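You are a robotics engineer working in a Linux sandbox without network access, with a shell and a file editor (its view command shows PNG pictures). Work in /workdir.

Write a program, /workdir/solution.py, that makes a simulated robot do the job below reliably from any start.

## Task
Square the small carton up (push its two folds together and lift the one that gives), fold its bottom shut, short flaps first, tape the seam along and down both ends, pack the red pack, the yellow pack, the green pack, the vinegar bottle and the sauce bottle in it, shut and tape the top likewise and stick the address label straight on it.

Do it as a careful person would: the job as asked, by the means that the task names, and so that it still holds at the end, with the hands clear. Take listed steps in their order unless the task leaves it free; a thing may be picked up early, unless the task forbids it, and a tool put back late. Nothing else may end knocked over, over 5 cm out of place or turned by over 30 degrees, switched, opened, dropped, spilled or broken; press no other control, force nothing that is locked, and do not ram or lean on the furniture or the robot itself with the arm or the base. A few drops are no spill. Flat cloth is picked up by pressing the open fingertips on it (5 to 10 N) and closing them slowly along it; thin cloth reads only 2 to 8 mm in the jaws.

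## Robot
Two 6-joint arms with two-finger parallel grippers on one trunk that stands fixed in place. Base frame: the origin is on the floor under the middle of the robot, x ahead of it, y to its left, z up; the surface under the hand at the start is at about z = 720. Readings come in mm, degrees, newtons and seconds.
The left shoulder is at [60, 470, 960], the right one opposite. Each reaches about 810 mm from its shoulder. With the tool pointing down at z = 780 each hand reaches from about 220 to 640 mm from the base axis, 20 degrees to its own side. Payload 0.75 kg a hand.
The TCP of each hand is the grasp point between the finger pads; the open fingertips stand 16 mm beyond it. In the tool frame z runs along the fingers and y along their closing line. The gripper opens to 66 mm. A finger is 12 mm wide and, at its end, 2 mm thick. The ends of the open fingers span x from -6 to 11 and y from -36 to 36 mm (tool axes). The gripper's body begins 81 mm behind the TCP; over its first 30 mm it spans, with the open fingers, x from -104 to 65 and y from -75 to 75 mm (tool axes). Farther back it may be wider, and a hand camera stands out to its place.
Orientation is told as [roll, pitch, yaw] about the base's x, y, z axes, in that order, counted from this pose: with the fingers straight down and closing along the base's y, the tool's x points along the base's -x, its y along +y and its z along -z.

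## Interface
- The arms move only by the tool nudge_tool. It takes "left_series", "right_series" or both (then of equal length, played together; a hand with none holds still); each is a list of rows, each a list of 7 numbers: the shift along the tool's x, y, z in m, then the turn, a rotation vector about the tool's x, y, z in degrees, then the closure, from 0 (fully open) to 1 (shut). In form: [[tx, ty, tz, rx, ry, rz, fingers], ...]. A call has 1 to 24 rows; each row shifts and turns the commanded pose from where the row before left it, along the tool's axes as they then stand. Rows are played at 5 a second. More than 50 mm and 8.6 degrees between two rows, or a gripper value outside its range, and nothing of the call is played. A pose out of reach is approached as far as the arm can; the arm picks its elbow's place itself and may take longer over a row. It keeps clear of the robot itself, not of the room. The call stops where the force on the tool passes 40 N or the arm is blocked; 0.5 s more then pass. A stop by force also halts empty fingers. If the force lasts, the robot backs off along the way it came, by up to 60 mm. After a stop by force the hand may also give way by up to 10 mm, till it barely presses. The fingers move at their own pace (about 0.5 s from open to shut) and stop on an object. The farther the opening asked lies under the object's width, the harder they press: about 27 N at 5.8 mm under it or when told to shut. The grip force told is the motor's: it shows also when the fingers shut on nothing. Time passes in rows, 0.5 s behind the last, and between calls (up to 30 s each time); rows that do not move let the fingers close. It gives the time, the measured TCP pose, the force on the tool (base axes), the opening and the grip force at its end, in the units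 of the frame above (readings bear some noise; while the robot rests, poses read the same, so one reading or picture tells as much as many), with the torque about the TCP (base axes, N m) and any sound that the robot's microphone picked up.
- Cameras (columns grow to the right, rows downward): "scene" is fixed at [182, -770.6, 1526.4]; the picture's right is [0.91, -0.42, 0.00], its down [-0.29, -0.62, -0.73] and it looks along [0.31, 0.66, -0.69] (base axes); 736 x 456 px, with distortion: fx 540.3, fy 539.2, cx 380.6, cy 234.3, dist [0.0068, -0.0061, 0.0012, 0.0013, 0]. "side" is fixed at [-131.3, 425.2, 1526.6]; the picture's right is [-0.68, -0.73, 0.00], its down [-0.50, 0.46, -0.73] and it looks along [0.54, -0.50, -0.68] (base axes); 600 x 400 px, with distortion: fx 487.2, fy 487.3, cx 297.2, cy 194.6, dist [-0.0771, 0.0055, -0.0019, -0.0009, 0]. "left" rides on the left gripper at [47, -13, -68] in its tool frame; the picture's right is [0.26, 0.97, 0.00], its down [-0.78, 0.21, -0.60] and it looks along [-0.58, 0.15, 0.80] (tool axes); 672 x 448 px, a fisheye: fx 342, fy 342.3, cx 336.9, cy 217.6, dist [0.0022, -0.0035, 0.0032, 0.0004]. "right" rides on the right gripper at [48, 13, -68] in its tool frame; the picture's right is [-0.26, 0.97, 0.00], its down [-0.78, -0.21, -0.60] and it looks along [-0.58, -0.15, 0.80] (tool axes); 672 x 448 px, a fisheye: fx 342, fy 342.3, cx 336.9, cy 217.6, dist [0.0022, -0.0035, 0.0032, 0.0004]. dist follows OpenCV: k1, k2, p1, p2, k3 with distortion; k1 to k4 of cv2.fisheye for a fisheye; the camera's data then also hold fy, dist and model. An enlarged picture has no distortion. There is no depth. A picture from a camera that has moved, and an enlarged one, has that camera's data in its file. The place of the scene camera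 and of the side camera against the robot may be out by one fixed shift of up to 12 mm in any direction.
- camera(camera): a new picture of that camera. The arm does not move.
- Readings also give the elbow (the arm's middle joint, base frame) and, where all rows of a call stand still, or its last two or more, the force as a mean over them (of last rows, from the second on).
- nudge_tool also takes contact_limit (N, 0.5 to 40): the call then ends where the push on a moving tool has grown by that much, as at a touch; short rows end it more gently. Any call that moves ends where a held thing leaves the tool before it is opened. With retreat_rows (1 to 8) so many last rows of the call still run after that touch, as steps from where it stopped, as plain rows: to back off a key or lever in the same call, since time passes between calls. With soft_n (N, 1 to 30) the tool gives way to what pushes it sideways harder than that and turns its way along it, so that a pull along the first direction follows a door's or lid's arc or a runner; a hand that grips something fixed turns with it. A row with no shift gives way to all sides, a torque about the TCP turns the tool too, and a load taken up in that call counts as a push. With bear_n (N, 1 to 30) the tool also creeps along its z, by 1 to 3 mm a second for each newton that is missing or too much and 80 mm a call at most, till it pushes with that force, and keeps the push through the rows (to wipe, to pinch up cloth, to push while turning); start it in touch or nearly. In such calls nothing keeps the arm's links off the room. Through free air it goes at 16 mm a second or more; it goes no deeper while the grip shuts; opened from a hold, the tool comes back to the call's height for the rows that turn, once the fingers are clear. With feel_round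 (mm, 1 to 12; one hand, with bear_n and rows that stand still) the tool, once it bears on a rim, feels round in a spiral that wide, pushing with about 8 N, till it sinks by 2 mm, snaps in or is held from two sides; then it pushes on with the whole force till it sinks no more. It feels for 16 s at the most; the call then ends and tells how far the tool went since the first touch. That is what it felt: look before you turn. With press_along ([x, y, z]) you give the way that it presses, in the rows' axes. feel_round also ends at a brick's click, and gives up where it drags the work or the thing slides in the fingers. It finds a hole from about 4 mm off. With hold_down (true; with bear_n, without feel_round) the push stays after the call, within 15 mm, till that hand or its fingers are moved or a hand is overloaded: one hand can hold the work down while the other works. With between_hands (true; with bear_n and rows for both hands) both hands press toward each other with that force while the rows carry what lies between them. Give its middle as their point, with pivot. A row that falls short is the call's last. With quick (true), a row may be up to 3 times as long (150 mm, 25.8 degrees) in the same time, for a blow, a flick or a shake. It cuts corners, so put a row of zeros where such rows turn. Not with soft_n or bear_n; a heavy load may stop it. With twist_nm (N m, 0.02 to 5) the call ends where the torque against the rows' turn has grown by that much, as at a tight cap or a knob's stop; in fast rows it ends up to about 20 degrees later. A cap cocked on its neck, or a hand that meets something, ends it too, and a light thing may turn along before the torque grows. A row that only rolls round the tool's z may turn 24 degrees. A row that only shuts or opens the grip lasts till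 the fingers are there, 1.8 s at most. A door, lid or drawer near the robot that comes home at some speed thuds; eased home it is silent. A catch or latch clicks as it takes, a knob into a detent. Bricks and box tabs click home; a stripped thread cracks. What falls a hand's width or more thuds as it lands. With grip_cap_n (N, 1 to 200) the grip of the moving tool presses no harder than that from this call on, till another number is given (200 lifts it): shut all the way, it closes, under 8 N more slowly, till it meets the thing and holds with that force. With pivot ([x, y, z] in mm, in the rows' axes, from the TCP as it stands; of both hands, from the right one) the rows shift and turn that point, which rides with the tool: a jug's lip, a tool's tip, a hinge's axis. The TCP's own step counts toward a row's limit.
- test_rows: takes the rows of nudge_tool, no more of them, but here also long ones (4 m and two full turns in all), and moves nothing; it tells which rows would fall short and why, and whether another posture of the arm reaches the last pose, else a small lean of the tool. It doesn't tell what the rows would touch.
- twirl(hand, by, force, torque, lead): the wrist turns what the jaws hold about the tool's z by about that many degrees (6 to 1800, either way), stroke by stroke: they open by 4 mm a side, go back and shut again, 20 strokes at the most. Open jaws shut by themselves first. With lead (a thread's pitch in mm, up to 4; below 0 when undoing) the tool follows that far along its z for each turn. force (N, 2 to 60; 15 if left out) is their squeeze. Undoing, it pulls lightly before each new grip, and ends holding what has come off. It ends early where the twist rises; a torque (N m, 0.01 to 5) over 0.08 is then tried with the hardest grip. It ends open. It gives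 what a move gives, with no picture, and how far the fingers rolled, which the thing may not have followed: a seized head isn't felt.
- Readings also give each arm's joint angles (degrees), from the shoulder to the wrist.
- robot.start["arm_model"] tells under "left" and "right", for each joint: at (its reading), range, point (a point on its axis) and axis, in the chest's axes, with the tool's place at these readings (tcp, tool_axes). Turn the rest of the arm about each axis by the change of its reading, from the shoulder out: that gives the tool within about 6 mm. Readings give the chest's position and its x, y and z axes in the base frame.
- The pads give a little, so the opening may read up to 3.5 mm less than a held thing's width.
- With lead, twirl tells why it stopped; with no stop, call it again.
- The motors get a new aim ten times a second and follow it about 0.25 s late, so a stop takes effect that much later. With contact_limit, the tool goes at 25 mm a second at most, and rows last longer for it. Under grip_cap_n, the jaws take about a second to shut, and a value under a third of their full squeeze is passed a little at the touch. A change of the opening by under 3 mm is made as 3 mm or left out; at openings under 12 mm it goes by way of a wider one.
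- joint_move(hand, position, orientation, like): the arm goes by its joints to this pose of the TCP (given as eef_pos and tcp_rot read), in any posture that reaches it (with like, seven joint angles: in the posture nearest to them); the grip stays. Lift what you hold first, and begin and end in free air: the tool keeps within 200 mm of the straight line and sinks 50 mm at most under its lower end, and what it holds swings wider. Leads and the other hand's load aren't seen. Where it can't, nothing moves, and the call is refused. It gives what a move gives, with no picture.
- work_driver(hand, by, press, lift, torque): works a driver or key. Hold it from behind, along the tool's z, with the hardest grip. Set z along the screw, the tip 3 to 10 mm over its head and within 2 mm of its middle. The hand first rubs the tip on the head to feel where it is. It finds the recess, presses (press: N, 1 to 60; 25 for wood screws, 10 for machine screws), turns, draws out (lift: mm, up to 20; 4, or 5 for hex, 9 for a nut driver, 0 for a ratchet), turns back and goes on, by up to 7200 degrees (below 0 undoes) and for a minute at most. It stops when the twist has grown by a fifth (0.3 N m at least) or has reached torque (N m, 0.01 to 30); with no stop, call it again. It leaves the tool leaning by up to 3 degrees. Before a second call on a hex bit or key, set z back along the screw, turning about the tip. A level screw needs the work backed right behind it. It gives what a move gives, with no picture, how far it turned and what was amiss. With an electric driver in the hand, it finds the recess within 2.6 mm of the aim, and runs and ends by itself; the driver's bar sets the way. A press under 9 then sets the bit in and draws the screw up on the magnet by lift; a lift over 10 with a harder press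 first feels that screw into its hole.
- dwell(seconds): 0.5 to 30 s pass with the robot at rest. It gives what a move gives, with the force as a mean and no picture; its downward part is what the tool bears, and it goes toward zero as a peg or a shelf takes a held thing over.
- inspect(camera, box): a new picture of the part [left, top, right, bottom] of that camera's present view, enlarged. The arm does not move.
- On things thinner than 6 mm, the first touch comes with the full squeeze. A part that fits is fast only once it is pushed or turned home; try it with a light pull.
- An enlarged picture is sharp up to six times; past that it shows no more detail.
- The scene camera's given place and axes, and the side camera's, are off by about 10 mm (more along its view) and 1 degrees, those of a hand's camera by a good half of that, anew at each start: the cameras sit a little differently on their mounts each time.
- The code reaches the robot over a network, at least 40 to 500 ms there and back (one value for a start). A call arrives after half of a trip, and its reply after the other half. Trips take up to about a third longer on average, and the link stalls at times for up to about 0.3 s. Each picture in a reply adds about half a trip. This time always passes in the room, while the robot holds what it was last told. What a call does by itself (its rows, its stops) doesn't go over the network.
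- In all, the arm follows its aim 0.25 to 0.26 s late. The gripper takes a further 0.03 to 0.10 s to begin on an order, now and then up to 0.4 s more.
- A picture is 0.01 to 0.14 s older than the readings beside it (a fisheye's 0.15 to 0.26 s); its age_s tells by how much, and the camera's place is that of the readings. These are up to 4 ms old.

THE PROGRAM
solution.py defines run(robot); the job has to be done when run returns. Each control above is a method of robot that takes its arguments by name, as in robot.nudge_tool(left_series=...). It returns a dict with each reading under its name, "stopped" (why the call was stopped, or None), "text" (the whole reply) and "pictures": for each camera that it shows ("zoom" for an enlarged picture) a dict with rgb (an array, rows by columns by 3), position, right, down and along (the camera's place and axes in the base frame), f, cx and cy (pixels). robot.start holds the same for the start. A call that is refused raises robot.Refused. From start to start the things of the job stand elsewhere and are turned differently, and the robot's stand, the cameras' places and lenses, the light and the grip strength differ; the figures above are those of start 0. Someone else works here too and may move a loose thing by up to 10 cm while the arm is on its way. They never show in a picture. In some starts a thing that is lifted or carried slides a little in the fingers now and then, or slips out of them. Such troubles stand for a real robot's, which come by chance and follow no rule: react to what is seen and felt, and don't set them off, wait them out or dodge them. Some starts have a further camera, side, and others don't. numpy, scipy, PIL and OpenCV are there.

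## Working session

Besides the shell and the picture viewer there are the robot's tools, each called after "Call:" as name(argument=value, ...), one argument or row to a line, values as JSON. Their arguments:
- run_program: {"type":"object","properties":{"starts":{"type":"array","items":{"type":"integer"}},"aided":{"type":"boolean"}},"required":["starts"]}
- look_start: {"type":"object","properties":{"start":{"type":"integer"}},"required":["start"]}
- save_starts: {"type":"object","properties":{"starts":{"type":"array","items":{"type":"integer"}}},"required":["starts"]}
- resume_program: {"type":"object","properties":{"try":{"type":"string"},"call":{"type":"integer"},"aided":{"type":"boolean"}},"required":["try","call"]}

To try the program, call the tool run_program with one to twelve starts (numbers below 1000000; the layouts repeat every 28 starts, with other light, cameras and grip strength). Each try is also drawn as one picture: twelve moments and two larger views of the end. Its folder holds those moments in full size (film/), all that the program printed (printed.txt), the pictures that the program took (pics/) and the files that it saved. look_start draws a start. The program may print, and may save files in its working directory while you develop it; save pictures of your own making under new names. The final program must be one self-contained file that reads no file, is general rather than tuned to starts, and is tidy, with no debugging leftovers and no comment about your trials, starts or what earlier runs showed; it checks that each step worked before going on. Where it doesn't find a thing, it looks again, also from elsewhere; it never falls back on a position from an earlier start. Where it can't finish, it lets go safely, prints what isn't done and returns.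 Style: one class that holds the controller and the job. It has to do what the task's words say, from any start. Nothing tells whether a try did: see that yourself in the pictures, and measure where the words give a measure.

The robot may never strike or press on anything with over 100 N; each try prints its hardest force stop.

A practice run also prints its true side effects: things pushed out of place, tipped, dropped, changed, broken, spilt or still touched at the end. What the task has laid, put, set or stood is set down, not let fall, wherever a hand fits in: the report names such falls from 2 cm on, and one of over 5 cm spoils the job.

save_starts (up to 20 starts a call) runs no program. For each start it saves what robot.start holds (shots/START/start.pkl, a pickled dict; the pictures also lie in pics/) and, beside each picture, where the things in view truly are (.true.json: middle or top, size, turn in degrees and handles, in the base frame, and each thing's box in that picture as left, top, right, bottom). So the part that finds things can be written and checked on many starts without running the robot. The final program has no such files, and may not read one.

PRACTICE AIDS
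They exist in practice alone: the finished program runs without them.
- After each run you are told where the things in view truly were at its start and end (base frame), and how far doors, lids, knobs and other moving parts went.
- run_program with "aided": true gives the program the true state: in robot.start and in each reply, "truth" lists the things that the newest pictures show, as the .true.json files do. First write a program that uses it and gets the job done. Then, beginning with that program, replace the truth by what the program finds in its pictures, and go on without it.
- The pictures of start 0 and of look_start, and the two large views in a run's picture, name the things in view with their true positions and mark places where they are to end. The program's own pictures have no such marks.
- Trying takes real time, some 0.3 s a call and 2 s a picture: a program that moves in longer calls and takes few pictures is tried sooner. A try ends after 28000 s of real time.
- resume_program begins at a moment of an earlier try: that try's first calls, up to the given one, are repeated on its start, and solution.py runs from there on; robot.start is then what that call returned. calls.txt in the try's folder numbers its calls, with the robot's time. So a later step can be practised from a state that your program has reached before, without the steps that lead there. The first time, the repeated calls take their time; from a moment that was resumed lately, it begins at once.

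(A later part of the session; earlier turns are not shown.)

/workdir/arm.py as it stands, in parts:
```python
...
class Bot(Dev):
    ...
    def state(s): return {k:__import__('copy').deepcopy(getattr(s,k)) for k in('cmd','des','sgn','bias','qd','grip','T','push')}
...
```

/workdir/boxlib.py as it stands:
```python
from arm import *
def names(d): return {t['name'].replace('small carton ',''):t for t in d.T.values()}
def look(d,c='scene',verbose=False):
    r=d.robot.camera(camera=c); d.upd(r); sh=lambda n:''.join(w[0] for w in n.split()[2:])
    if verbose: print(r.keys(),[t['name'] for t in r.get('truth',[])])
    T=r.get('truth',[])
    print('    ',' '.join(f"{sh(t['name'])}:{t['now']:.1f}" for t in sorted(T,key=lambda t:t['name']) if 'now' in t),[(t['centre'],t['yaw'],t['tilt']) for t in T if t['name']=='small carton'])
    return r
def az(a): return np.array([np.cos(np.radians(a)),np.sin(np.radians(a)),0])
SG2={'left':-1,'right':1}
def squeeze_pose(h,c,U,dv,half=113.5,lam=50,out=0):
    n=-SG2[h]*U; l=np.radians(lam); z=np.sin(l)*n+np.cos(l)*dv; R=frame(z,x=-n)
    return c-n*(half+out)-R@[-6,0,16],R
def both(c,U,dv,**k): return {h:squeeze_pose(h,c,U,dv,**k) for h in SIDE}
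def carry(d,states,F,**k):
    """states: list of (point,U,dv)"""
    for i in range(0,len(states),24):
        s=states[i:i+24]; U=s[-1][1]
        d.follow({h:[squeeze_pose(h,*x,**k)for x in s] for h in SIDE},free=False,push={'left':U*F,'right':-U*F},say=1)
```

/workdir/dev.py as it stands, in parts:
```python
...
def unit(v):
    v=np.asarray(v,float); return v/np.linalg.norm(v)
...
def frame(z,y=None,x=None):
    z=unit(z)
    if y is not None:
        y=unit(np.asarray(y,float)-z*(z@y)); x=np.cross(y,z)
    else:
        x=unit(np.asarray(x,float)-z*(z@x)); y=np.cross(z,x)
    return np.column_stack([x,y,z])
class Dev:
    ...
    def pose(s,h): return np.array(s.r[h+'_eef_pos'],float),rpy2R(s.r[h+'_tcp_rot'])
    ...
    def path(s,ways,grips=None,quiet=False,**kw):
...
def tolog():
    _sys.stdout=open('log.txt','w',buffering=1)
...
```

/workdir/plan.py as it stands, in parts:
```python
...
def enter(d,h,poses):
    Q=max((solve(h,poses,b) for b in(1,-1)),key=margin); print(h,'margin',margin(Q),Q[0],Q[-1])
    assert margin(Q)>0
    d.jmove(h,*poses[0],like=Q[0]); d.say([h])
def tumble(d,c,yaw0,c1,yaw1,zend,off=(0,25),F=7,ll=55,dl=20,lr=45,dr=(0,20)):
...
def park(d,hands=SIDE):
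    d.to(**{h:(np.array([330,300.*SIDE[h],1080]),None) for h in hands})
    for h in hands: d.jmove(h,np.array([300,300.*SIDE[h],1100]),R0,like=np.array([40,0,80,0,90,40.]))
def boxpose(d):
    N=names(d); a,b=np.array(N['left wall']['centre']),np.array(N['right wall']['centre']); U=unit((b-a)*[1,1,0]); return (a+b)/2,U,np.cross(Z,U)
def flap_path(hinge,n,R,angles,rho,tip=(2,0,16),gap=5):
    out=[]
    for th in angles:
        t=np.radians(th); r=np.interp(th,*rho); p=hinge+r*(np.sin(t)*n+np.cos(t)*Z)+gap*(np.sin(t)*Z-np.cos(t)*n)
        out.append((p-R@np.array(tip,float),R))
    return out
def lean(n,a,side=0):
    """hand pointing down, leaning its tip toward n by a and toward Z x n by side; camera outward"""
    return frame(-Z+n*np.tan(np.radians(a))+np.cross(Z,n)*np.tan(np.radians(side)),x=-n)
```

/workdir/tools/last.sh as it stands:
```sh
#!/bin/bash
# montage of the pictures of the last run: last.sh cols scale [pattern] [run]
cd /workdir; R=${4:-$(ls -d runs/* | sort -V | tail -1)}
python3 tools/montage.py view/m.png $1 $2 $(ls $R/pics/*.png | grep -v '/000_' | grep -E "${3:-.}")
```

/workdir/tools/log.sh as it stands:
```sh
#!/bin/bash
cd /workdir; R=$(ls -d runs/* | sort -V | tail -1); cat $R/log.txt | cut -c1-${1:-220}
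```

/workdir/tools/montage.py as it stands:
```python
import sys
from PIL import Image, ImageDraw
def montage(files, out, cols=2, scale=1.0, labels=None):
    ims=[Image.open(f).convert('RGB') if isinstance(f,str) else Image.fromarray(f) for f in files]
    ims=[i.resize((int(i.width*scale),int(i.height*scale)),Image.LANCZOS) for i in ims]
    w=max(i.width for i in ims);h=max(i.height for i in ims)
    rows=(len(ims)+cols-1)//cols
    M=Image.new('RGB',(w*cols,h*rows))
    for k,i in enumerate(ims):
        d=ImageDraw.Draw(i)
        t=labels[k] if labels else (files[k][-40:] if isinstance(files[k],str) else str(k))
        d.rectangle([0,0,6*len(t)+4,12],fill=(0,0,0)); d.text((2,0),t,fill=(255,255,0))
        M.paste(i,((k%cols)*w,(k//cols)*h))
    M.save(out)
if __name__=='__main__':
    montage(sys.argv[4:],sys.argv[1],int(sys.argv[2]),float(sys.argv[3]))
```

```bash
cd /workdir; grep -l tumble runs/*/*.py 2>/dev/null | head; ls runs/039_start13 runs/038_start13; cat runs/038_start13/solution.py 2>/dev/null; cat runs/039_start13/solution.py 2>/dev/null; tail -30 runs/039_start13/log.txt | cut -c1-220
```

```text
runs/032_start13/solution.py
runs/035_start13/solution.py
runs/038_start13/solution.py
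runs/038_start13:
calls.txt
film
film.png
log.txt
pics
printed.txt
solution.py

runs/039_start13:
calls.txt
film
film.png
log.txt
pics
printed.txt
solution.py
import sys,os; sys.path.insert(0,'/workdir')
from plan import *
def run(robot):
    tolog(); st,u,w=pickle.load(open('/workdir/st030.pkl','rb')); d=Bot(robot,st)
    tumble(d,[403,-83,799.],-88,[370,-40],-80,861,F=16,lr=55,dr=(0,20),off=(0,15))
    park(d); look(d); look(d,'side')
    pickle.dump((d.state(),),open('/workdir/st038.pkl','wb'))
    c,U,W=boxpose(d); print(c,U)
    R={'left':lean(U,30,0),'right':lean(-U,30,0)}
    def P(angles): return {h:flap_path(c+U*110*SG2[h]+Z*64,-U*SG2[h],R[h],angles,([0,90,135],[66,55,42]),tip=(-6,0,16),gap=3.3) for h in SIDE}
    A=P(np.arange(-20,136,6.5))
    for h in SIDE: enter(d,h,[(A[h][0][0]+Z*50,R[h])]+A[h])
    d.to(**{h:A[h][0] for h in SIDE},grips={'left':0,'right':0})
    def rep():
        d.upd(robot.camera(camera='side')); N=names(d); s=''
        for h in SIDE:
            p,R=d.pose(h); e=p+R@[-6,0,16]-N[h+' bottom flap']['centre']; f=np.array(d.r[h+'_force']); e2=p-d.des[h][0]
            s+=f" {h[0]} {np.array([e@U,e@W,e[2]])} e{np.array([e2@U,e2@W,e2[2]])} F{np.array([f@U,f@W,f[2]])} {N[h+' bottom flap']['now']}"
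        print(f"t{d.r['t']:.0f}",s,'|',N['left wall']['now'],N['small carton']['yaw'],N['small carton']['tilt'],N['front bottom flap']['now'],N['back bottom flap']['now'])
    for a in (-8,0,8,16,24,32,40,50,60,75,90):
        d.to(**{h:v[0] for h,v in P([a]).items()},n=3,free=False); print(a,end=' '); rep()
import sys,os; sys.path.insert(0,'/workdir')
from plan import *
def run(robot):
    tolog(); d=Bot(robot); look(d); look(d,'side')
    c,U,W=boxpose(d); print(c,U)
    R={'left':lean(U,28,0),'right':lean(-U,28,0)}
    def P(angles): return {h:flap_path(c+U*110*SG2[h]+Z*64,-U*SG2[h],R[h],angles,([0,90,135],[66,50,45]),tip=(11,0,16),gap=3.3) for h in SIDE}
    def rep():
        d.upd(robot.camera(camera='side')); N=names(d); s=''
        for h in SIDE:
            p,R=d.pose(h); e=p+R@[-6,0,16]-N[h+' bottom flap']['centre']; f=np.array(d.r[h+'_force']); e2=p-d.des[h][0]
            s+=f" {h[0]} {np.array([e@U,e@W,e[2]])} e{np.array([e2@U,e2@W,e2[2]])} F{np.array([f@U,f@W,f[2]])} {N[h+' bottom flap']['now']}"
        print(f"t{d.r['t']:.0f}",s,'|',N['left wall']['now'],N['small carton']['yaw'],N['small carton']['tilt'],N['front bottom flap']['now'],N['back bottom flap']['now'])
    for a in (110,120,130,140,148):
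        d.to(**{h:v[0] for h,v in P([a]).items()},n=3,free=False); print(a,end=' '); rep()
    d.r=robot.dwell(seconds=8); rep(); d.cam('scene')
    for a in (130,110,90,70):
        d.to(**{h:v[0] for h,v in P([a]).items()},n=3,free=False); print(a,end=' '); rep()
    d.by(left=Z*70-U*60,right=Z*70+U*60); rep(); d.r=robot.dwell(seconds=20); rep(); d.zoom('side',[150,50,330,170]); park(d)
    pickle.dump((d.state(),),open('/workdir/st039.pkl','wb'))
     bbf:0.0 bw:90.5 fbf:0.9 lbf:93.0 lw:89.5 rbf:103.1 rtf:-0.0 rw:89.5 [([298.0, -42.0, 864.0], -86.0, 90)]
     bbf:0.0 bw:90.5 fbf:0.9 lbf:93.2 lw:89.5 rbf:103.1 rtf:-0.0 rw:89.5 [([298.0, -42.0, 864.0], -86.0, 90)]
[374.5 -37.5 864. ] [ 0.1 -1.   0. ]
110 t174  l [22.4  8.6 10.2] e[-3.4  9.6 11.2] F[-12.2  -4.6  11.6] 96.9 r [-19.   12.7  13.6] e[ 8.  13.3  6.6] F[3.7 4.3 8.6] 108.9 | 89.7 -86.0 90 0.9 0.2
120 t175  l [21.7  8.2 10.5] e[-1.1 10.2 12.6] F[-3.4  1.4 13. ] 105.3 r [-20.   12.1  13.4] e[ 3.2 13.8 13.5] F[ 3.8  3.2 15.9] 109.2 | 89.7 -86.0 90 0.9 0.8
130 t176  l [20.9  6.8 12.1] e[ 1.9  8.  17.4] F[ 5.7  5.5 11.2] 109.7 r [-19.5  11.1  14.5] e[-1.3 11.8 18.8] F[ 3.5 -0.3 18.6] 111.7 | 89.7 -86.0 90 0.9 2.4
140 t178  l [20.1  2.8 12.4] e[ 6.6  4.1 22.2] F[ 5.2  4.  12. ] 111.9 r [-19.3   6.9  15.1] e[-5.5  8.7 22.9] F[ 0.6  2.2 20.1] 114.7 | 89.7 -86.0 90 -0.4 5.3
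148 t179  l [20.   1.2 13.6] e[10.2  2.8 25.2] F[ 9.6  6.5 14.6] 114.4 r [-19.1   4.9  15.9] e[-10.    6.7  26.7] F[ 0.5 -0.4 20.9] 116.4 | 89.7 -86.0 90 -2.1 6.9
t188  l [19.7  0.3 13.5] e[ 9.8  1.8 25.1] F[ 7.7  4.5 13. ] 115.0 r [-19.6   4.5  16.5] e[-9.6  6.3 26.3] F[ 1.2 -0.7 19.4] 117.6 | 89.7 -86.0 90 -2.6 7.3
130 t189  l [20.4  0.4 11.7] e[ 1.8  6.6 17.1] F[-11.3  -5.7  13.1] 110.0 r [-19.7   6.7  14.7] e[-0.2 12.3 17.1] F[ 5.2  0.1 13. ] 114.6 | 89.7 -86.0 90 -1.5 5.9
110 t191  l [20.5  2.1  9.9] e[-5.9  9.3  5. ] F[-12.   -3.9   7.4] 106.0 r [-17.9   5.9  14.1] e[ 8.4 11.7  7.1] F[ 6.6 -1.4  1.5] 108.3 | 90.0 -87.0 90 -1.5 4.0
90 t192  l [20.7  2.  11.1] e[-9.4  8.1 -3.1] F[-8.6  0.2 -2.5] 101.1 r [-17.7   6.   15.2] e[11.4 11.9 -0.1] F[ 8.3 -0.2 -2.7] 101.8 | 89.2 -86.0 87 -1.5 -0.4
70 t194  l [20.6  0.5 16.1] e[-8.6  8.7 -6.1] F[-6.2 -0.3 -3.7] 93.5 r [-16.    3.6  19.2] e[10.4 10.7 -2.1] F[ 7.   0.7 -3.6] 92.8 | 89.0 -87.0 82 -1.4 -4.5
t195  l [-24.  -32.7  80.9] e[ 5.1 -3.8 -4.4] F[5.4 4.  0.8] 68.7 r [ 25.4 -33.2  85.1] e[-5.7 -3.5 -1.4] F[-0.9 -0.9 -2.6] 70.3 | 88.2 -87.0 90 -1.4 -1.1
t216  l [-26.4 -34.3  81.8] e[ 2.7 -5.3 -3.5] F[ 0.8  1.6 -0.9] 68.7 r [ 25.1 -32.4  90.5] e[-5.9 -2.8  4. ] F[-0.7  0.6 -1.4] 70.3 | 88.2 -87.0 90 -1.4 -1.1
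```

```bash
cd /workdir; cat > solution.py <<'E'
import sys,os; sys.path.insert(0,'/workdir')
from plan import *
def run(robot):
    tolog(); st,u,w=pickle.load(open('/workdir/st030.pkl','rb')); d=Bot(robot,st)
    tumble(d,[403,-83,799.],-88,[360,-55],-50,861,F=16,lr=55,dr=(0,20),off=(0,15))
    park(d); look(d); look(d,'side')
    c,U,W=boxpose(d); print(c,U)
    def rep():
        d.upd(robot.camera(camera='side')); N=names(d); s=''
        for h in SIDE:
            p,R=d.pose(h); f=np.array(d.r[h+'_force']); e2=p-d.des[h][0]
            s+=f" {h[0]} e{np.array([e2@U,e2@W,e2[2]])} F{np.array([f@U,f@W,f[2]])} short {N[h+' bottom flap']['now']}"
        print(f"t{d.r['t']:.0f}",s,'|',N['left wall']['now'],N['small carton']['yaw'],N['small carton']['tilt'],N['front bottom flap']['now'],N['back bottom flap']['now'])
    R={'left':lean(U,25,0),'right':lean(-U,25,0)}
    def P(angles): return {h:flap_path(c+U*110*SG2[h]+Z*64,-U*SG2[h],R[h],angles,([0,90,135],[66,55,42]),tip=(-6,0,16),gap=3.3) for h in SIDE}
    A=P(np.arange(-20,110,6.5))
    for h in SIDE: enter(d,h,[(A[h][0][0]+Z*35,R[h])]+A[h])
    d.to(**{h:A[h][0] for h in SIDE},grips={'left':0,'right':0})
    for a in (-8,0,8,16,24,32,40,50,60,75,90,100):
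        d.to(**{h:v[0] for h,v in P([a]).items()},n=3,free=False); print(a,end=' '); rep()
    pickle.dump((d.state(),),open('/workdir/st041a.pkl','wb'))
    d.r=robot.dwell(seconds=8); rep()
    for a in (80,60,40):
        d.to(**{h:v[0] for h,v in P([a]).items()},n=3,free=False); print(a,end=' '); rep()
    d.by(left=Z*50-U*40,right=Z*50+U*40); rep(); park(d); rep(); d.cam('scene')
    pickle.dump((d.state(),),open('/workdir/st041.pkl','wb'))
E
```

```text
(no output)
```

Call:
resume_program(
  try="030_start13",
  call=64,
  aided=true,
)

```text
start 13: the program ran to its end; ended at 193 s after 61 calls; force stops 0; side effects: none; picture: runs/041_start13/film.png
truly, at the start (base frame, mm): small carton middle [396.0, 50.0, 722.0], turned -91.0 degrees; red pack middle [400.0, 326.0, 782.0], turned 91.0 degrees; small carton inside top [334.0, 52.0, 798.0], turned -91.0 degrees; yellow pack middle [325.0, 320.0, 782.0], turned 94.0 degrees; green pack middle [250.0, 314.0, 782.0], turned 97.0 degrees; vinegar bottle middle [363.0, 418.0, 772.0], turned 94.0 degrees; sauce bottle middle [273.0, 411.0, 772.0], turned 94.0 degrees; address label middle [442.0, -327.0, 795.0], turned -86.0 degrees; small carton front bottom flap middle [289.0, 53.0, 722.0], turned to 0.0 degrees (shut 90.0, open 0.0); small carton left bottom flap middle [294.0, 88.0, 728.0], turned to 0.0 degrees (shut 90.0, open 0.0); small carton back bottom flap middle [286.0, -97.0, 731.0], turned to 0.0 degrees (shut 90.0, open 0.0); small carton left wall middle [396.0, 85.0, 728.0], turned to 2.0 degrees (shut 90.0, open 0.0); small carton back wall middle [392.0, -100.0, 731.0], turned to 178.0 degrees (shut 90.0, open 0.0); small carton right bottom flap middle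 [289.0, -132.0, 724.0], turned to -0.0 degrees (shut 90.0, open 0.0); sampler tray middle [322.0, 360.0, 727.0], turned 94.0 degrees; small carton right wall middle [391.0, -135.0, 724.0], turned to 2.0 degrees (shut 90.0, open 0.0)
truly, at the end (base frame, mm): small carton middle [294.0, -111.0, 864.0], turned -38.0 degrees; red pack middle [400.0, 326.0, 782.0], turned 91.0 degrees; small carton inside top [341.0, -51.0, 926.0], turned -38.0 degrees; yellow pack middle [325.0, 320.0, 782.0], turned 94.0 degrees; green pack middle [250.0, 314.0, 782.0], turned 97.0 degrees; vinegar bottle middle [363.0, 418.0, 772.0], turned 94.0 degrees; sauce bottle middle [273.0, 411.0, 772.0], turned 94.0 degrees; address label middle [442.0, -327.0, 795.0], turned -86.0 degrees; small carton front bottom flap middle [288.0, -120.0, 969.0], turned to -16.3 degrees (shut 90.0, open 0.0); small carton right bottom flap middle [423.0, -110.0, 958.0], turned to 39.1 degrees (shut 90.0, open 0.0); small carton right wall middle [440.0, -128.0, 864.0], turned to 79.7 degrees (shut 90.0, open 0.0); small carton left bottom flap middle [279.0, -9.0, 958.0], turned to 39.3 degrees (shut 90.0, open 0.0); small carton back bottom flap middle [414.0, 0.0, 969.0], turned to -15.9 degrees (shut 90.0, open 0.0); label feeder middle [468.0, -325.0, 757.0], turned -86.0 degrees; small carton left wall middle [263.0, 9.0, 864.0], turned to 79.7 degrees (shut 90.0, open 0.0); sampler tray middle [322.0, 360.0, 727.0], turned 94.0 degrees
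truly, parts that move: small carton front bottom flap turns from 90 (shut) to 0 (open) degrees: 0 at the start, -32.2 to 0.9 on the way, -16.3 at the end; small carton left bottom flap turns from 90 (shut) to 0 (open) degrees: 0 at the start, 0 to 69 on the way, 39.3 at the end; small carton back bottom flap turns from 90 (shut) to 0 (open) degrees: 0 at the start, -32 to 0 on the way, -15.9 at the end; small carton left wall turns from 90 (shut) to 0 (open) degrees: 2 at the start, 2 to 92.7 on the way, 79.7 at the end; small carton back wall turns from 90 (shut) to 0 (open) degrees: 178 at the start, 87.3 to 178 on the way, 100.3 at the end; small carton right bottom flap turns from 90 (shut) to 0 (open) degrees: -0 at the start, -0 to 69.1 on the way, 39.1 at the end; small carton right wall turns from 90 (shut) to 0 (open) degrees: 2 at the start, 2 to 92.7 on the way, 79.7 at the end; small carton back top flap turns from 90 (shut) to 0 (open) degrees: 0 at the start, 0 to 1.2 on the way, 1.2 at the end
```

```bash
cd /workdir; tools/log.sh 200 | tail -32; tail -3 runs/041_start13/calls.txt | cut -c1-150; grep -n dwell runs/041_start13/calls.txt
```

```text
t136 r p[ 457.4 -145.5  878.2] e[ 3.4  0.4 13.2] er[ 1.6 -0.3 -0.3] F[  8.4 -10.5   9.7] w0.0 g24 q[  20   43   79   60   78 -146]
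t138 l p[285.6  54.5 864.6] e[-5.4 -2.3  2.1] er[-0.4 -0.2 -0.4] F[-3.2  2.5  3.2] w65.7 g0 q[ 47  31 131 -40 -64  85]
t138 r p[ 456.3 -147.6  866.9] e[ 2.3 -1.7  1.9] er[ 0.5 -0.4 -0.2] F[ 0.3 -0.9  2. ] w0.0 g24 q[  20   43   80   59   77 -146]
     btf:1.2 bw:95.3 lbf:-0.0 ltf:-0.0 lw:84.7 rbf:-0.0 rtf:-0.0 rw:84.7 [([300.0, -100.0, 864.0], -48.0, 90)]
t140 l p[267.3  84.2 932.3] e[-1.2  0.5 -0.2] er[ 0.2 -0.   0.1] F[ 2.5 -2.4 -3.2] w65.3 g0 q[ 46  13 139 -44 -57  93]
t140 r p[ 479.3 -174.3  934.6] e[ 2.8 -1.6 -0.4] er[ 0.1 -0.3  0.3] F[ 0.7  0.9 -1.6] w0.0 g24 q[  16   40   72   56   87 -138]
     bbf:0.0 bw:95.3 lbf:-0.0 ltf:-0.0 lw:84.7 rbf:-0.0 rtf:-0.0 rw:84.7 [([300.0, -100.0, 864.0], -48.0, 90)]
     bbf:0.0 fbf:0.9 lbf:-0.0 lw:84.7 rbf:-0.0 rw:84.7 [([300.0, -100.0, 864.0], -48.0, 90)]
     bbf:0.0 fbf:0.9 lbf:-0.0 lw:84.7 rbf:-0.0 rw:84.7 [([300.0, -100.0, 864.0], -48.0, 90)]
[361.5 -53.  864. ] [ 0.7 -0.7  0. ]
left margin 33.64237439187419 [67.5  4.4 92.8 -9.6 59.4 23. ] [64.3 22.6 87.3 -9.6 46.5 21.7]
t151 l p[ 258.7   59.2 1035.7] e[-3.3  2.8 -0.2] er[ 0.2  0.5 -0.1] F[-1.6  4.6 -1.2] w65.3 g0 q[68  4 93 -9 60 23]
right margin 21.774321868767828 [ 28.2  35.6  45.2  25.  104.2 -99. ] [  36.6   33.1   69.7   25.2   80.8 -100.6]
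t154 r p[ 458.1 -161.7 1041.6] e[-2.9  0.7  5.7] er[-0.1 -0.2 -0. ] F[-6.7 -3.7 -2.5] w0.0 g24 q[ 28  35  45  25 105 -98]
-8 t156  l e[-0.5 -1.6 -2. ] F[-3.7  1.4 -0.3] short -0.0 r e[-2.6 -0.9 -2.2] F[ 1.3  5.6 -0.3] short -0.0 | 84.7 -48.0 90 0.9 0.0
0 t158  l e[ 0.2 -2.1 -0.5] F[-4.3  0.6 -1.8] short -0.0 r e[-1.  -1.5 -1.8] F[1.7 8.3 0.7] short 0.4 | 84.7 -47.0 90 0.9 0.0
8 t159  l e[-2.4 -2.4 -0.9] F[-6.1  2.2 -1.6] short 4.0 r e[ 3.7  0.9 -1.1] F[2.7 8.3 1.1] short 3.5 | 84.7 -46.0 90 0.9 0.0
16 t160  l e[-3.7 -4.1 -1.7] F[-8.4  1.3  0. ] short 10.6 r e[ 8.8  0.3 -0.7] F[3.9 6.5 1. ] short 7.2 | 84.7 -45.0 90 0.9 0.0
24 t162  l e[-4.8 -4.  -1.8] F[-9.4  1.8  0.8] short 14.8 r e[13.8  0.1  0.8] F[5.2 6.6 1.8] short 11.1 | 80.0 -40.0 90 -0.0 0.0
32 t163  l e[-2.5 -7.9  1.5] F[-7.1  0.4  3.1] short 20.6 r e[20.   0.5  1.5] F[6.2 7.4 2.5] short 14.5 | 76.0 -36.0 90 -2.7 -1.5
40 t164  l e[-3.3 -8.4  4. ] F[-12.2   1.1   5.3] short 26.9 r e[22.9  1.4  3. ] F[7.2 7.8 3.2] short 19.5 | 75.7 -36.0 90 -4.7 -2.5
50 t166  l e[-2.5 -9.4  7. ] F[-12.2   1.2   8. ] short 36.5 r e[22.5  1.2  6.3] F[6.3 6.2 5.9] short 30.7 | 75.5 -36.0 90 -8.0 -6.0
60 t167  l e[-2.5 -9.5 10.8] F[-13.2   0.6  10.7] short 44.2 r e[22.   1.6 11.1] F[ 7.3 -1.2  5.2] short 39.1 | 75.5 -36.0 90 -11.3 -9.1
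75 t168  l e[ 0.2 -8.6 16.4] F[-8.7  0.8 16.6] short 56.5 r e[19.2  2.7 17.4] F[ 6.4  1.1 22.6] short 53.4 | 75.6 -36.0 90 -18.7 -16.4
90 t170  l e[ 2.2 -7.5 25.5] F[-10.    0.7  21.7] short 63.3 r e[16.1  4.3 26.3] F[ 6.6 -1.  27.9] short 62.9 | 75.6 -36.0 90 -25.2 -24.7
100 t171  l e[ 6.4 -7.3 31.5] F[-9.   2.4 32. ] short 67.5 r e[12.1  4.5 33.1] F[ 5.2 -3.2 32.2] short 66.4 | 75.6 -36.0 90 -31.0 -29.3
t180  l e[ 6.2 -6.1 30.7] F[-9.4  1.8 26. ] short 69.0 r e[11.5  4.3 31.6] F[ 4.6 -5.2 27.7] short 69.1 | 76.1 -36.0 90 -32.2 -32.0
80 t181  l e[-0.5 -3.1 13.9] F[-6.9  1.2  0.2] short 66.8 r e[ 9.9  1.3 15.9] F[ 3.1 -6.5  1. ] short 66.0 | 80.2 -37.0 90 -19.3 -18.4
60 t183  l e[-0.5 -3.9  0.9] F[-0.7  0.1 -0.9] short 59.1 r e[4.5 0.8 9.5] F[ 0.1 -2.8 -1.5] short 51.4 | 79.7 -38.0 90 -16.3 -15.9
40 t184  l e[-0.8 -3.5 -1.7] F[ 6.2 -1.6  0.7] short 39.7 r e[-0.7 -1.4  7.7] F[-0.4 -3.4 -2. ] short 39.1 | 79.7 -38.0 90 -16.3 -15.9
t185  l e[-0.2 -0.8 -0.9] F[ 4.6 -0.9  1.1] short 39.3 r e[0.3 1.5 2.2] F[-1.7 -7.8 -3.1] short 39.1 | 79.7 -38.0 90 -16.3 -15.9
t192  l e[-1.3 -0.1  1.1] F[-2.7 -0.8 -2.6] short 39.3 r e[-0.8  0.3 -0.6] F[0.8 3.2 1.1] short 39.1 | 79.7 -38.0 90 -16.3 -15.9
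123 192.4 s joint_move
124 192.5 s camera
125 192.7 s camera
27:27 40.0 s dwell
36:36 55.8 s dwell
45:45 75.6 s dwell
54:54 103.5 s dwell
111:111 179.9 s dwell
```

```bash
cd /workdir; sed -n 78,90p runs/041_start13/calls.txt | cut -c1-100
cat >> plan.py <<'E'
def report(d,U,W,end='bottom',tag=''):
    d.upd(d.robot.camera(camera='side')); N=names(d); s=''
    for h in SIDE:
        p,R=d.pose(h); f=np.array(d.r[h+'_force']); e2=p-d.des[h][0]
        s+=f" {h[0]} e{np.array([e2@U,e2@W,e2[2]])} F{np.array([f@U,f@W,f[2]])}"
    print(tag,f"t{d.r['t']:.0f}",s,'| short',*[N[f'{h} {end} flap']['now'] for h in SIDE],'long',*[N[f'{h} {end} flap']['now'] for h in('front','back')],'shear',N['left wall']['now'],'at',boxpose(d)[0][:2],N['small carton']['yaw'],N['small carton']['tilt'])
E
cat > solution.py <<'E'
import sys,os; sys.path.insert(0,'/workdir')
from plan import *
def run(robot):
    tolog(); d=Bot(robot); look(d); look(d,'side')
    c,U,W=boxpose(d); print(c,U)
    n={'left':U,'right':-U}; R={}; tip={}
    for h in SIDE:
        z=unit(-Z+n[h]*np.tan(np.radians(22))+W*np.tan(np.radians(8)))
        R[h]=frame(z,y=n[h]); 
        if R[h][:,0]@W>0: R[h]=R[h]@Rz(180)
        tip[h]=(2,-18*np.sign(R[h][:,1]@n[h]),16)
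    def P(angles): return {h:flap_path(c+U*110*SG2[h]+Z*64,n[h],R[h],angles,([0,90,135],[56,54,50]),tip=tip[h],gap=2) for h in SIDE}
    A=P(np.arange(-12,140,6.5))
    for h in SIDE: enter(d,h,[(A[h][0][0]+Z*45,R[h])]+A[h])
    d.by(left=Z*0,right=Z*0,n=3,grips={'left':1-36/66,'right':1-36/66})
    d.to(**{h:A[h][0] for h in SIDE}); d.cam('scene')
    for a in (-4,4,12,20,28,36,44,52,60,75,90,105,120,135,145):
        d.to(**{h:v[0] for h,v in P([a]).items()},n=3,free=False); report(d,U,W,tag=a)
    d.cam('scene')
    d.r=robot.dwell(seconds=8); report(d,U,W)
    for a in (120,100,80):
        d.to(**{h:v[0] for h,v in P([a]).items()},n=3,free=False); report(d,U,W,tag=a)
    d.by(left=Z*100-U*40,right=Z*100+U*40); report(d,U,W); park(d); report(d,U,W); d.cam('scene')
    pickle.dump((d.state(),),open('/workdir/st042.pkl','wb'))
E
```

```text
78 139.8 s camera
79 142.3 s nudge_tool
80 146.6 s joint_move
81 149.6 s joint_move
82 149.7 s camera
83 149.9 s camera
84 151.4 s joint_move
85 154.0 s joint_move
86 155.0 s nudge_tool
87 156.2 s nudge_tool
88 156.3 s camera
89 157.5 s nudge_tool
90 157.6 s camera
```

Call:
resume_program(
  try="041_start13",
  call=81,
  aided=true,
)

```text
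start 13: the program ran to its end; ended at 197 s after 53 calls; force stops 0; side effects: none; picture: runs/042_start13/film.png
truly, at the start (base frame, mm): small carton middle [396.0, 50.0, 722.0], turned -91.0 degrees; red pack middle [400.0, 326.0, 782.0], turned 91.0 degrees; small carton inside top [334.0, 52.0, 798.0], turned -91.0 degrees; yellow pack middle [325.0, 320.0, 782.0], turned 94.0 degrees; green pack middle [250.0, 314.0, 782.0], turned 97.0 degrees; vinegar bottle middle [363.0, 418.0, 772.0], turned 94.0 degrees; sauce bottle middle [273.0, 411.0, 772.0], turned 94.0 degrees; address label middle [442.0, -327.0, 795.0], turned -86.0 degrees; small carton front bottom flap middle [289.0, 53.0, 722.0], turned to 0.0 degrees (shut 90.0, open 0.0); small carton left bottom flap middle [294.0, 88.0, 728.0], turned to 0.0 degrees (shut 90.0, open 0.0); small carton back bottom flap middle [286.0, -97.0, 731.0], turned to 0.0 degrees (shut 90.0, open 0.0); small carton left wall middle [396.0, 85.0, 728.0], turned to 2.0 degrees (shut 90.0, open 0.0); small carton back wall middle [392.0, -100.0, 731.0], turned to 178.0 degrees (shut 90.0, open 0.0); small carton right bottom flap middle [289.0, -132.0, 724.0], turned to -0.0 degrees (shut 90.0, open 0.0); sampler tray middle [322.0, 360.0, 727.0], turned 94.0 degrees; small carton right wall middle [391.0, -135.0, 724.0], turned to 2.0 degrees (shut 90.0, open 0.0)
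truly, at the end (base frame, mm): small carton middle [303.0, -100.0, 864.0], turned -48.0 degrees; red pack middle [400.0, 326.0, 782.0], turned 91.0 degrees; yellow pack middle [325.0, 320.0, 782.0], turned 94.0 degrees; green pack middle [250.0, 314.0, 782.0], turned 97.0 degrees; vinegar bottle middle [363.0, 418.0, 772.0], turned 94.0 degrees; sauce bottle middle [273.0, 411.0, 772.0], turned 94.0 degrees; address label middle [442.0, -327.0, 795.0], turned -86.0 degrees; small carton front bottom flap middle [302.0, -101.0, 970.0], turned to -1.5 degrees (shut 90.0, open 0.0); small carton right bottom flap middle [412.0, -106.0, 934.0], turned to 81.3 degrees (shut 90.0, open 0.0); small carton right wall middle [436.0, -135.0, 864.0], turned to 88.2 degrees (shut 90.0, open 0.0); small carton left bottom flap middle [312.0, 4.0, 935.0], turned to 80.2 degrees (shut 90.0, open 0.0); small carton back bottom flap middle [422.0, -1.0, 970.0], turned to -1.4 degrees (shut 90.0, open 0.0); small carton left wall middle [288.0, 33.0, 864.0], turned to 88.2 degrees (shut 90.0, open 0.0); label feeder middle [468.0, -325.0, 757.0], turned -86.0 degrees; sampler tray middle [322.0, 360.0, 727.0], turned 94.0 degrees; small carton front top flap middle [303.0, -100.0, 758.0], turned to 0.4 degrees (shut 90.0, open 0.0)
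truly, parts that move: small carton front bottom flap turns from 90 (shut) to 0 (open) degrees: 0 at the start, -3.8 to 0.9 on the way, -1.5 at the end; small carton left bottom flap turns from 90 (shut) to 0 (open) degrees: 0 at the start, 0 to 134 on the way, 80.2 at the end; small carton back bottom flap turns from 90 (shut) to 0 (open) degrees: 0 at the start, -4.2 to 0 on the way, -1.4 at the end; small carton left wall turns from 90 (shut) to 0 (open) degrees: 2 at the start, 2 to 92.7 on the way, 88.2 at the end; small carton back wall turns from 90 (shut) to 0 (open) degrees: 178 at the start, 87.3 to 178 on the way, 91.8 at the end; small carton right bottom flap turns from 90 (shut) to 0 (open) degrees: -0 at the start, -0 to 135.2 on the way, 81.3 at the end; small carton right wall turns from 90 (shut) to 0 (open) degrees: 2 at the start, 2 to 92.7 on the way, 88.2 at the end; small carton back top flap turns from 90 (shut) to 0 (open) degrees: 0 at the start, 0 to 1.2 on the way, 1.2 at the end
```

```bash
cd /workdir; tools/log.sh 200 | tail -32; tools/last.sh 3 0.8 scene
```

```text
     bbf:0.0 fbf:0.9 lbf:-0.0 lw:84.7 rbf:-0.0 rw:84.7 [([300.0, -100.0, 864.0], -48.0, 90)]
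     bbf:0.0 fbf:0.9 lbf:-0.0 lw:84.7 rbf:-0.0 rw:84.7 [([300.0, -100.0, 864.0], -48.0, 90)]
[361.5 -53.  864. ] [ 0.7 -0.7  0. ]
left margin 32.025681141368345 [ 68.8  14.3  76.3 -15.5  71.9 112.2] [ 66.7  28.2  80.9 -17.6  53.6 115.8]
t152 l p[ 283.8   32.6 1051.1] e[-1.   2.8  2.1] er[-0.1  0.1 -0.3] F[-1.   3.4 -0.8] w65.3 g0 q[ 69  14  77 -15  72 112]
right margin 31.032499824407225 [32.6 26.  58.4 22.8 91.4 -9.8] [ 38.4  28.3  80.9  24.4  66.5 -14.5]
t153 r p[ 433.7 -138.8 1052.1] e[-3.  -1.7  3.1] er[-0.2 -0.2  0.2] F[-5.2 -2.9 -1.9] w0.0 g24 q[ 33  25  59  23  92 -10]
-4 t157  l e[-0.3 -0.   0.5] F[-4.8  2.9 -1.8] r e[-1.8 -1.1 -1.8] F[0.5 6.8 1.3] | short -0.0 0.0 long 0.9 0.0 shear 84.7 at [361.5 -53. ] -48.0 90
4 t158  l e[-0.7 -0.3  1. ] F[-5.7  1.6 -1.2] r e[ 3.3 -0.7 -1.7] F[2.1 1.2 0.1] | short 3.3 2.3 long 0.9 0.0 shear 84.7 at [361.  -52.5] -48.0 90
12 t160  l e[-1.8 -1.1  1.5] F[-8.4  2.  -2. ] r e[ 8.4  1.  -0.8] F[3.5 5.8 2.4] | short 9.5 5.6 long 0.9 0.0 shear 84.6 at [362.  -52.5] -47.0 90
20 t161  l e[-3.1 -1.8  2.3] F[-9.8  1.5  0.8] r e[12.5  1.2  0.8] F[4.7 7.6 2.4] | short 15.8 8.9 long 0.9 0.0 shear 84.6 at [362.  -52.5] -47.0 90
28 t162  l e[-2.8 -2.2  2.9] F[-9.2  1.   2.4] r e[16.4  1.4  3.3] F[4.9 6.2 3.5] | short 23.9 12.4 long 0.4 0.0 shear 84.6 at [362.  -52.5] -47.0 90
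36 t164  l e[-1.7 -2.4  3.3] F[-9.   2.3  2.1] r e[18.3  2.1  6.3] F[5.6 4.4 5.3] | short 32.6 18.1 long -0.5 0.0 shear 84.6 at [362. -52.] -47.0 90
44 t165  l e[-1.4 -2.7  3.4] F[-8.9  1.7  2.5] r e[18.5  1.7  5.4] F[5.2 4.6 4.2] | short 41.2 26.6 long -1.5 0.0 shear 84.6 at [362. -52.] -47.0 90
52 t166  l e[-1.8 -3.1  4.9] F[-9.4  0.8  3.5] r e[14.5  2.2  5.2] F[4.  4.6 4.6] | short 47.2 40.4 long -2.3 -1.4 shear 84.6 at [362. -52.] -47.0 90
60 t168  l e[-1.  -3.4  5.2] F[-9.5  0.7  4.1] r e[14.1  2.4  7.1] F[3.8 1.1 7.3] | short 55.4 48.7 long -3.7 -2.5 shear 84.6 at [362.  -52.5] -47.0 90
75 t169  l e[ 0.  -1.6  8.6] F[-9.4  2.7  6. ] r e[12.7  2.7  7.9] F[ 3.7 -0.2 10.5] | short 67.3 68.6 long -3.7 -4.1 shear 85.9 at [363. -52.] -48.0 90
90 t170  l e[1.7 1.5 6. ] F[ 1.4 -0.3  5.7] r e[10.5  2.7  3.7] F[ 2.  -0.5  3.9] | short 85.3 94.3 long -1.5 -1.5 shear 87.4 at [364.  -51.5] -48.0 90
105 t172  l e[3.3 1.5 6. ] F[ 3.4 -0.3  4.1] r e[5.7 1.5 4.7] F[1.1 2.1 6.1] | short 99.9 109.3 long -1.5 -1.5 shear 87.4 at [363.5 -51.5] -48.0 90
120 t173  l e[3.2 2.  4.3] F[ 8.2 -2.1  2.3] r e[-2.8  1.5  4.4] F[0.1 0.4 5.7] | short 115.9 121.5 long -1.5 -1.5 shear 87.6 at [363. -51.] -48.0 90
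135 t175  l e[3.4 1.8 3.8] F[11.2 -2.7  0.7] r e[-5.6  0.2  4.5] F[-1.6  1.5  5.6] | short 130.4 133.7 long -2.2 -1.5 shear 88.1 at [362. -51.] -48.0 90
145 t176  l e[6. 3. 8.] F[14.8 -2.6  1.7] r e[-11.6   1.    8.5] F[-3.2 -0.7 10.2] | short 133.9 135.2 long -2.2 -1.5 shear 88.1 at [362.5 -50.5] -48.0 90
 t185  l e[5.2 3.3 9. ] F[12.9 -2.6  1.8] r e[-11.6   1.5   8.4] F[-3.2 -1.3 11.5] | short 133.8 135.1 long -2.2 -1.5 shear 88.1 at [362.5 -50.5] -48.0 90
120 t186  l e[0.1 1.7 3. ] F[-5.5  2.1  1.5] r e[-4.1  0.7  1.5] F[-0.4  0.1 -0.9] | short 118.6 123.4 long -1.5 -1.5 shear 88.2 at [362. -51.] -49.0 90
100 t188  l e[0.1 1.  1.6] F[-5.7  2.3  0.3] r e[-3.2  0.5  0.4] F[-1.   0.7 -1.6] | short 100.0 106.1 long -1.5 -1.4 shear 88.2 at [362. -51.] -49.0 90
80 t189  l e[ 0.1  0.9 -0.6] F[ 1.9 -0.8 -1.9] r e[-1.9  1.3 -0.2] F[ 0.   1.5 -2.2] | short 82.1 87.3 long -1.5 -1.4 shear 88.2 at [362. -51.] -48.0 90
 t190  l e[-1.1  0.2 -0.2] F[ 0.9 -0.1 -2.4] r e[1.4 0.1 1.4] F[-1.6 -5.9 -1.2] | short 80.2 81.3 long -1.5 -1.4 shear 88.2 at [362. -51.] -48.0 90
 t196  l e[-1.   0.9  1.3] F[-3.2 -0.6 -1.7] r e[-0.9  2.3 -3.5] F[-0.3  0.8 -1.8] | short 80.2 81.3 long -1.5 -1.4 shear 88.2 at [362. -51.] -48.0 90
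```

```bash
cd /workdir
tail -2 runs/042_start13/calls.txt
cat > solution.py <<'E'
import sys,os; sys.path.insert(0,'/workdir')
from plan import *
def run(robot):
    tolog(); d=Bot(robot,pickle.load(open('/workdir/st042.pkl','rb'))[0]); look(d); look(d,'side')
    c,U,W=boxpose(d); print(c,U)
    n={'left':-W,'right':W}; R={}; tip={}
    for h in SIDE:
        z=unit(-Z+n[h]*np.tan(np.radians(32))-SG2[h]*U*np.tan(np.radians(28)))
        R[h]=frame(z,y=n[h])
        if R[h][:,0]@U*SG2[h]>0: R[h]=R[h]@Rz(180)
        tip[h]=(2,-14*np.sign(R[h][:,1]@n[h]),16)
    def P(angles): return {h:flap_path(c-n[h]*75+Z*68+U*SG2[h]*8,n[h],R[h],angles,([0,90,135],[58,54,50]),tip=tip[h],gap=3) for h in SIDE}
    A=P(np.arange(-12,100,6.5))
    for h in SIDE: enter(d,h,[(A[h][0][0]-R[h][:,2]*45,R[h])]+A[h])
    d.by(left=Z*0,right=Z*0,n=3,grips={'left':1-28/66,'right':1-28/66})
    d.to(**{h:A[h][0] for h in SIDE}); d.cam('scene')
    for a in (-4,4,12,20,28,36,44,52,60,70,80,90,98,105):
        d.to(**{h:v[0] for h,v in P([a]).items()},n=3,free=False); report(d,U,W,tag=a)
    d.cam('scene')
    d.r=robot.dwell(seconds=8); report(d,U,W)
    for a in (80,60,45):
        d.to(**{h:v[0] for h,v in P([a]).items()},n=3,free=False); report(d,U,W,tag=a)
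    d.by(**{h:-R[h][:,2]*70 for h in SIDE}); report(d,U,W); park(d); report(d,U,W); d.cam('scene')
    pickle.dump((d.state(),),open('/workdir/st043.pkl','wb'))
E
```

```text
133 196.3 s camera
134 196.5 s camera
```

Call:
resume_program(
  try="042_start13",
  call=134,
  aided=true,
)

```text
start 13: the program ran to its end; ended at 251 s after 51 calls; force stops 0; side effects: none; picture: runs/043_start13/film.png
truly, at the start (base frame, mm): small carton middle [396.0, 50.0, 722.0], turned -91.0 degrees; red pack middle [400.0, 326.0, 782.0], turned 91.0 degrees; small carton inside top [334.0, 52.0, 798.0], turned -91.0 degrees; yellow pack middle [325.0, 320.0, 782.0], turned 94.0 degrees; green pack middle [250.0, 314.0, 782.0], turned 97.0 degrees; vinegar bottle middle [363.0, 418.0, 772.0], turned 94.0 degrees; sauce bottle middle [273.0, 411.0, 772.0], turned 94.0 degrees; address label middle [442.0, -327.0, 795.0], turned -86.0 degrees; small carton front bottom flap middle [289.0, 53.0, 722.0], turned to 0.0 degrees (shut 90.0, open 0.0); small carton left bottom flap middle [294.0, 88.0, 728.0], turned to 0.0 degrees (shut 90.0, open 0.0); small carton back bottom flap middle [286.0, -97.0, 731.0], turned to 0.0 degrees (shut 90.0, open 0.0); small carton left wall middle [396.0, 85.0, 728.0], turned to 2.0 degrees (shut 90.0, open 0.0); small carton back wall middle [392.0, -100.0, 731.0], turned to 178.0 degrees (shut 90.0, open 0.0); small carton right bottom flap middle [289.0, -132.0, 724.0], turned to -0.0 degrees (shut 90.0, open 0.0); sampler tray middle [322.0, 360.0, 727.0], turned 94.0 degrees; small carton right wall middle [391.0, -135.0, 724.0], turned to 2.0 degrees (shut 90.0, open 0.0)
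truly, at the end (base frame, mm): small carton middle [280.0, -95.0, 864.0], turned -58.0 degrees; red pack middle [400.0, 326.0, 782.0], turned 91.0 degrees; small carton inside top [345.0, -55.0, 926.0], turned -58.0 degrees; yellow pack middle [325.0, 320.0, 782.0], turned 94.0 degrees; green pack middle [250.0, 314.0, 782.0], turned 97.0 degrees; vinegar bottle middle [363.0, 418.0, 772.0], turned 94.0 degrees; sauce bottle middle [273.0, 411.0, 772.0], turned 94.0 degrees; address label middle [442.0, -327.0, 795.0], turned -86.0 degrees; small carton right bottom flap middle [381.0, -115.0, 929.0], turned to 88.8 degrees (shut 90.0, open 0.0); small carton front bottom flap middle [306.0, -79.0, 955.0], turned to 52.8 degrees (shut 90.0, open 0.0); small carton right wall middle [403.0, -147.0, 864.0], turned to 92.4 degrees (shut 90.0, open 0.0); small carton back bottom flap middle [399.0, -13.0, 969.0], turned to 14.8 degrees (shut 90.0, open 0.0); small carton left bottom flap middle [306.0, 11.0, 930.0], turned to 87.8 degrees (shut 90.0, open 0.0); small carton left wall middle [284.0, 43.0, 864.0], turned to 92.4 degrees (shut 90.0, open 0.0); sampler tray middle [322.0, 360.0, 727.0], turned 94.0 degrees; label feeder middle [468.0, -325.0, 757.0], turned -86.0 degrees
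truly, parts that move: small carton front bottom flap turns from 90 (shut) to 0 (open) degrees: 0 at the start, -3.8 to 90.3 on the way, 52.8 at the end; small carton left bottom flap turns from 90 (shut) to 0 (open) degrees: 0 at the start, 0 to 134 on the way, 87.8 at the end; small carton back bottom flap turns from 90 (shut) to 0 (open) degrees: 0 at the start, -4.2 to 31.9 on the way, 14.8 at the end; small carton left wall turns from 90 (shut) to 0 (open) degrees: 2 at the start, 2 to 92.4 on the way, 92.4 at the end; small carton back wall turns from 90 (shut) to 0 (open) degrees: 178 at the start, 87.6 to 178 on the way, 87.6 at the end; small carton right bottom flap turns from 90 (shut) to 0 (open) degrees: -0 at the start, -0 to 135.2 on the way, 88.8 at the end; small carton right wall turns from 90 (shut) to 0 (open) degrees: 2 at the start, 2 to 92.4 on the way, 92.4 at the end; small carton front top flap turns from 90 (shut) to 0 (open) degrees: 0.8 at the start, -14.8 to 7.5 on the way, 1.5 at the end
```

```bash
cd /workdir; tools/log.sh 200 | tail -32; tools/last.sh 3 0.8 scene
```

```text
     bbf:-1.4 fbf:-1.5 ftf:0.4 lbf:80.2 lw:88.2 rbf:81.3 rw:88.2 [([303.0, -100.0, 864.0], -48.0, 90)]
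     bbf:-1.4 fbf:-1.5 ftf:0.4 lbf:80.2 lw:88.2 rbf:81.3 rw:88.2 [([303.0, -100.0, 864.0], -48.0, 90)]
[362. -51. 864.] [ 0.7 -0.8  0. ]
left margin 30.30027840049263 [  38.3   24.5   68.1 -144.1  -69.4  -25.3] [  49.1   30.3   77.2 -141.9  -51.1  -25.7]
t202 l p[ 418.6   49.  1044.1] e[1.3 0.6 3.8] er[-0.3 -0.4  0.4] F[-4.2  2.7 -1.2] w35.6 g0 q[  38   24   68 -144  -69  -25]
right margin 32.86634731101303 [ 40.4  -9.6 113.3  33.3  49.8  80.5] [ 43.3  12.9 105.   41.2  36.8  71.2]
t204 r p[ 307.4 -149.6 1046.2] e[0.7 0.8 5.9] er[ 0.4 -0.9  0.5] F[ 0.5 -0.5  2.4] w36.0 g0 q[ 40 -10 113  33  50  80]
-4 t208  l e[ 0.8  1.1 -2.9] F[4.1 0.8 0.2] r e[-0.2  1.4  0. ] F[-1.3 -4.6 -2.1] | short 80.1 81.2 long -1.4 0.0 shear 87.4 at [361.  -52.5] -48.0 90
4 t209  l e[ 0.8  3.3 -3.3] F[4.6 1.1 0.1] r e[-0.8  1.  -0.1] F[ 0.3 -4.9 -1.2] | short 80.1 81.2 long 0.3 0.0 shear 87.4 at [363.5 -49.5] -48.0 91
12 t210  l e[ 2.  11.4 -3.1] F[6.7 3.4 1.3] r e[-2.3 -0.8  0.4] F[-0.  -4.9  1.2] | short 80.1 81.2 long 3.1 2.9 shear 89.1 at [367.  -46.5] -50.0 91
20 t212  l e[ 3.2 19.5 -0.9] F[6.4 4.7 1.8] r e[-2.9 -1.4  1.4] F[-0.8 -8.3 -0.1] | short 80.1 81.2 long 6.9 6.0 shear 91.0 at [370.5 -43. ] -53.0 91
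28 t213  l e[ 3.8 26.6  1.5] F[5.2 5.5 4.2] r e[-3.7 -1.2  2.5] F[-0.1 -9.   2.8] | short 80.1 81.2 long 11.6 9.6 shear 90.4 at [373.5 -40. ] -53.0 90
36 t215  l e[ 4.  33.4  4.6] F[2.1 6.8 3.9] r e[-3.9 -0.1  5.5] F[  0.6 -10.8   7.5] | short 80.2 81.2 long 17.4 12.9 shear 90.1 at [376. -38.] -53.0 90
44 t216  l e[ 6.1 42.1  5.8] F[ 1.5  9.1 10.3] r e[-3.3  0.4 10.2] F[  1.  -15.7  10.2] | short 80.4 81.3 long 18.1 16.7 shear 90.0 at [380.5 -34.5] -53.0 90
52 t217  l e[ 7.2 49.9  9.7] F[-5.8 11.9 10.2] r e[-2.7 -0.5 15.2] F[  2.3 -16.4  14.5] | short 80.9 81.4 long 18.9 18.2 shear 90.0 at [383.5 -32. ] -53.0 90
60 t219  l e[ 9.7 57.9 12.9] F[-5.5 12.5 13.1] r e[-2.2  1.1 20.6] F[  4.2 -18.9  18. ] | short 81.5 81.6 long 20.2 19.9 shear 89.9 at [387.5 -29.5] -53.0 90
70 t220  l e[11.8 65.6 17.8] F[-2.8 14.8 17.7] r e[-1.7  2.3 26.7] F[  2.9 -17.4  19.9] | short 82.2 82.3 long 22.2 22.1 shear 89.9 at [391.  -26.5] -53.0 91
80 t222  l e[13.5 68.1 23.8] F[-3.4 13.  17. ] r e[-1.5  2.9 34. ] F[  4.4 -19.8  27. ] | short 83.1 83.2 long 25.6 25.0 shear 89.9 at [391.5 -26. ] -53.0 91
90 t223  l e[15.5 65.6 25.3] F[-3.2 12.3 20.9] r e[-0.5  7.3 39.8] F[ 2.  -9.9 30.5] | short 85.1 85.1 long 34.0 31.6 shear 89.9 at [391.5 -26. ] -53.0 91
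98 t225  l e[15.6 64.4 32.5] F[-6.6 13.  22.8] r e[ 0.4 11.  45.8] F[ 2.  -6.  35.7] | short 85.8 85.6 long 38.2 31.9 shear 89.8 at [392. -26.] -53.0 91
105 t227  l e[15.5 40.9 42.4] F[-8.7  8.4 32.1] r e[-0.7  6.8 20.4] F[ 0.5 -3.1 20.5] | short 90.0 90.1 long 90.3 31.2 shear 89.7 at [374.  -39.5] -53.0 90
 t236  l e[15.6 40.7 42.4] F[-5.1  7.5 30.1] r e[-0.8  6.6 20.4] F[ 0.9 -2.  20.2] | short 90.0 90.1 long 90.3 31.3 shear 89.6 at [374.  -39.5] -53.0 90
80 t238  l e[ 9.9 32.3 22.5] F[0.4 4.4 5.9] r e[-2.3  0.3  5.2] F[-0.9 -1.8 -0.2] | short 89.1 89.6 long 82.2 28.2 shear 92.4 at [364. -46.] -56.0 90
60 t239  l e[ 5.2 21.3  9.5] F[-0.5  2.9 -0.4] r e[-2.2  0.5  1.7] F[-1.  -0.4 -1.6] | short 88.4 89.4 long 68.4 22.8 shear 92.4 at [356.5 -47.5] -55.0 88
t241 l p[380.3 -10.4 993.5] e[0. 0. 0.] er[0. 0. 0.] F[-1.2  1.1  0. ] w27.7 g0 q[  47   28   72 -145  -58  -22]
t241 r p[348.7 -85.6 990.6] e[0. 0. 0.] er[0. 0. 0.] F[-0.9 -0.6 -0.2] w28.1 g0 q[ 44   7 104  36  42  77]
   STOP stopped in row 3 (left hand): the held thing left the tool; the commanded pose is now the measured one
45 t241  l e[0. 0. 0.] F[-1.6 -0.2  0. ] r e[0. 0. 0.] F[-0.1 -1.1 -0.2] | short 87.8 89.0 long 61.2 14.8 shear 92.4 at [343.5 -52. ] -58.0 90
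 t242  l e[ 1.2  3.4 11.3] F[4.3 0.6 0.4] r e[0.9 2.5 7.9] F[-0.   1.8 -2.3] | short 87.8 88.8 long 52.8 14.8 shear 92.4 at [343.5 -52. ] -58.0 90
 t251  l e[-0.3  1.8 -3. ] F[-2.2 -1.3 -2.9] r e[ 0.1  0.1 -1.4] F[-0.4 -1.8 -1.6] | short 87.8 88.8 long 52.8 14.8 shear 92.4 at [343.5 -52. ] -58.0 90
```

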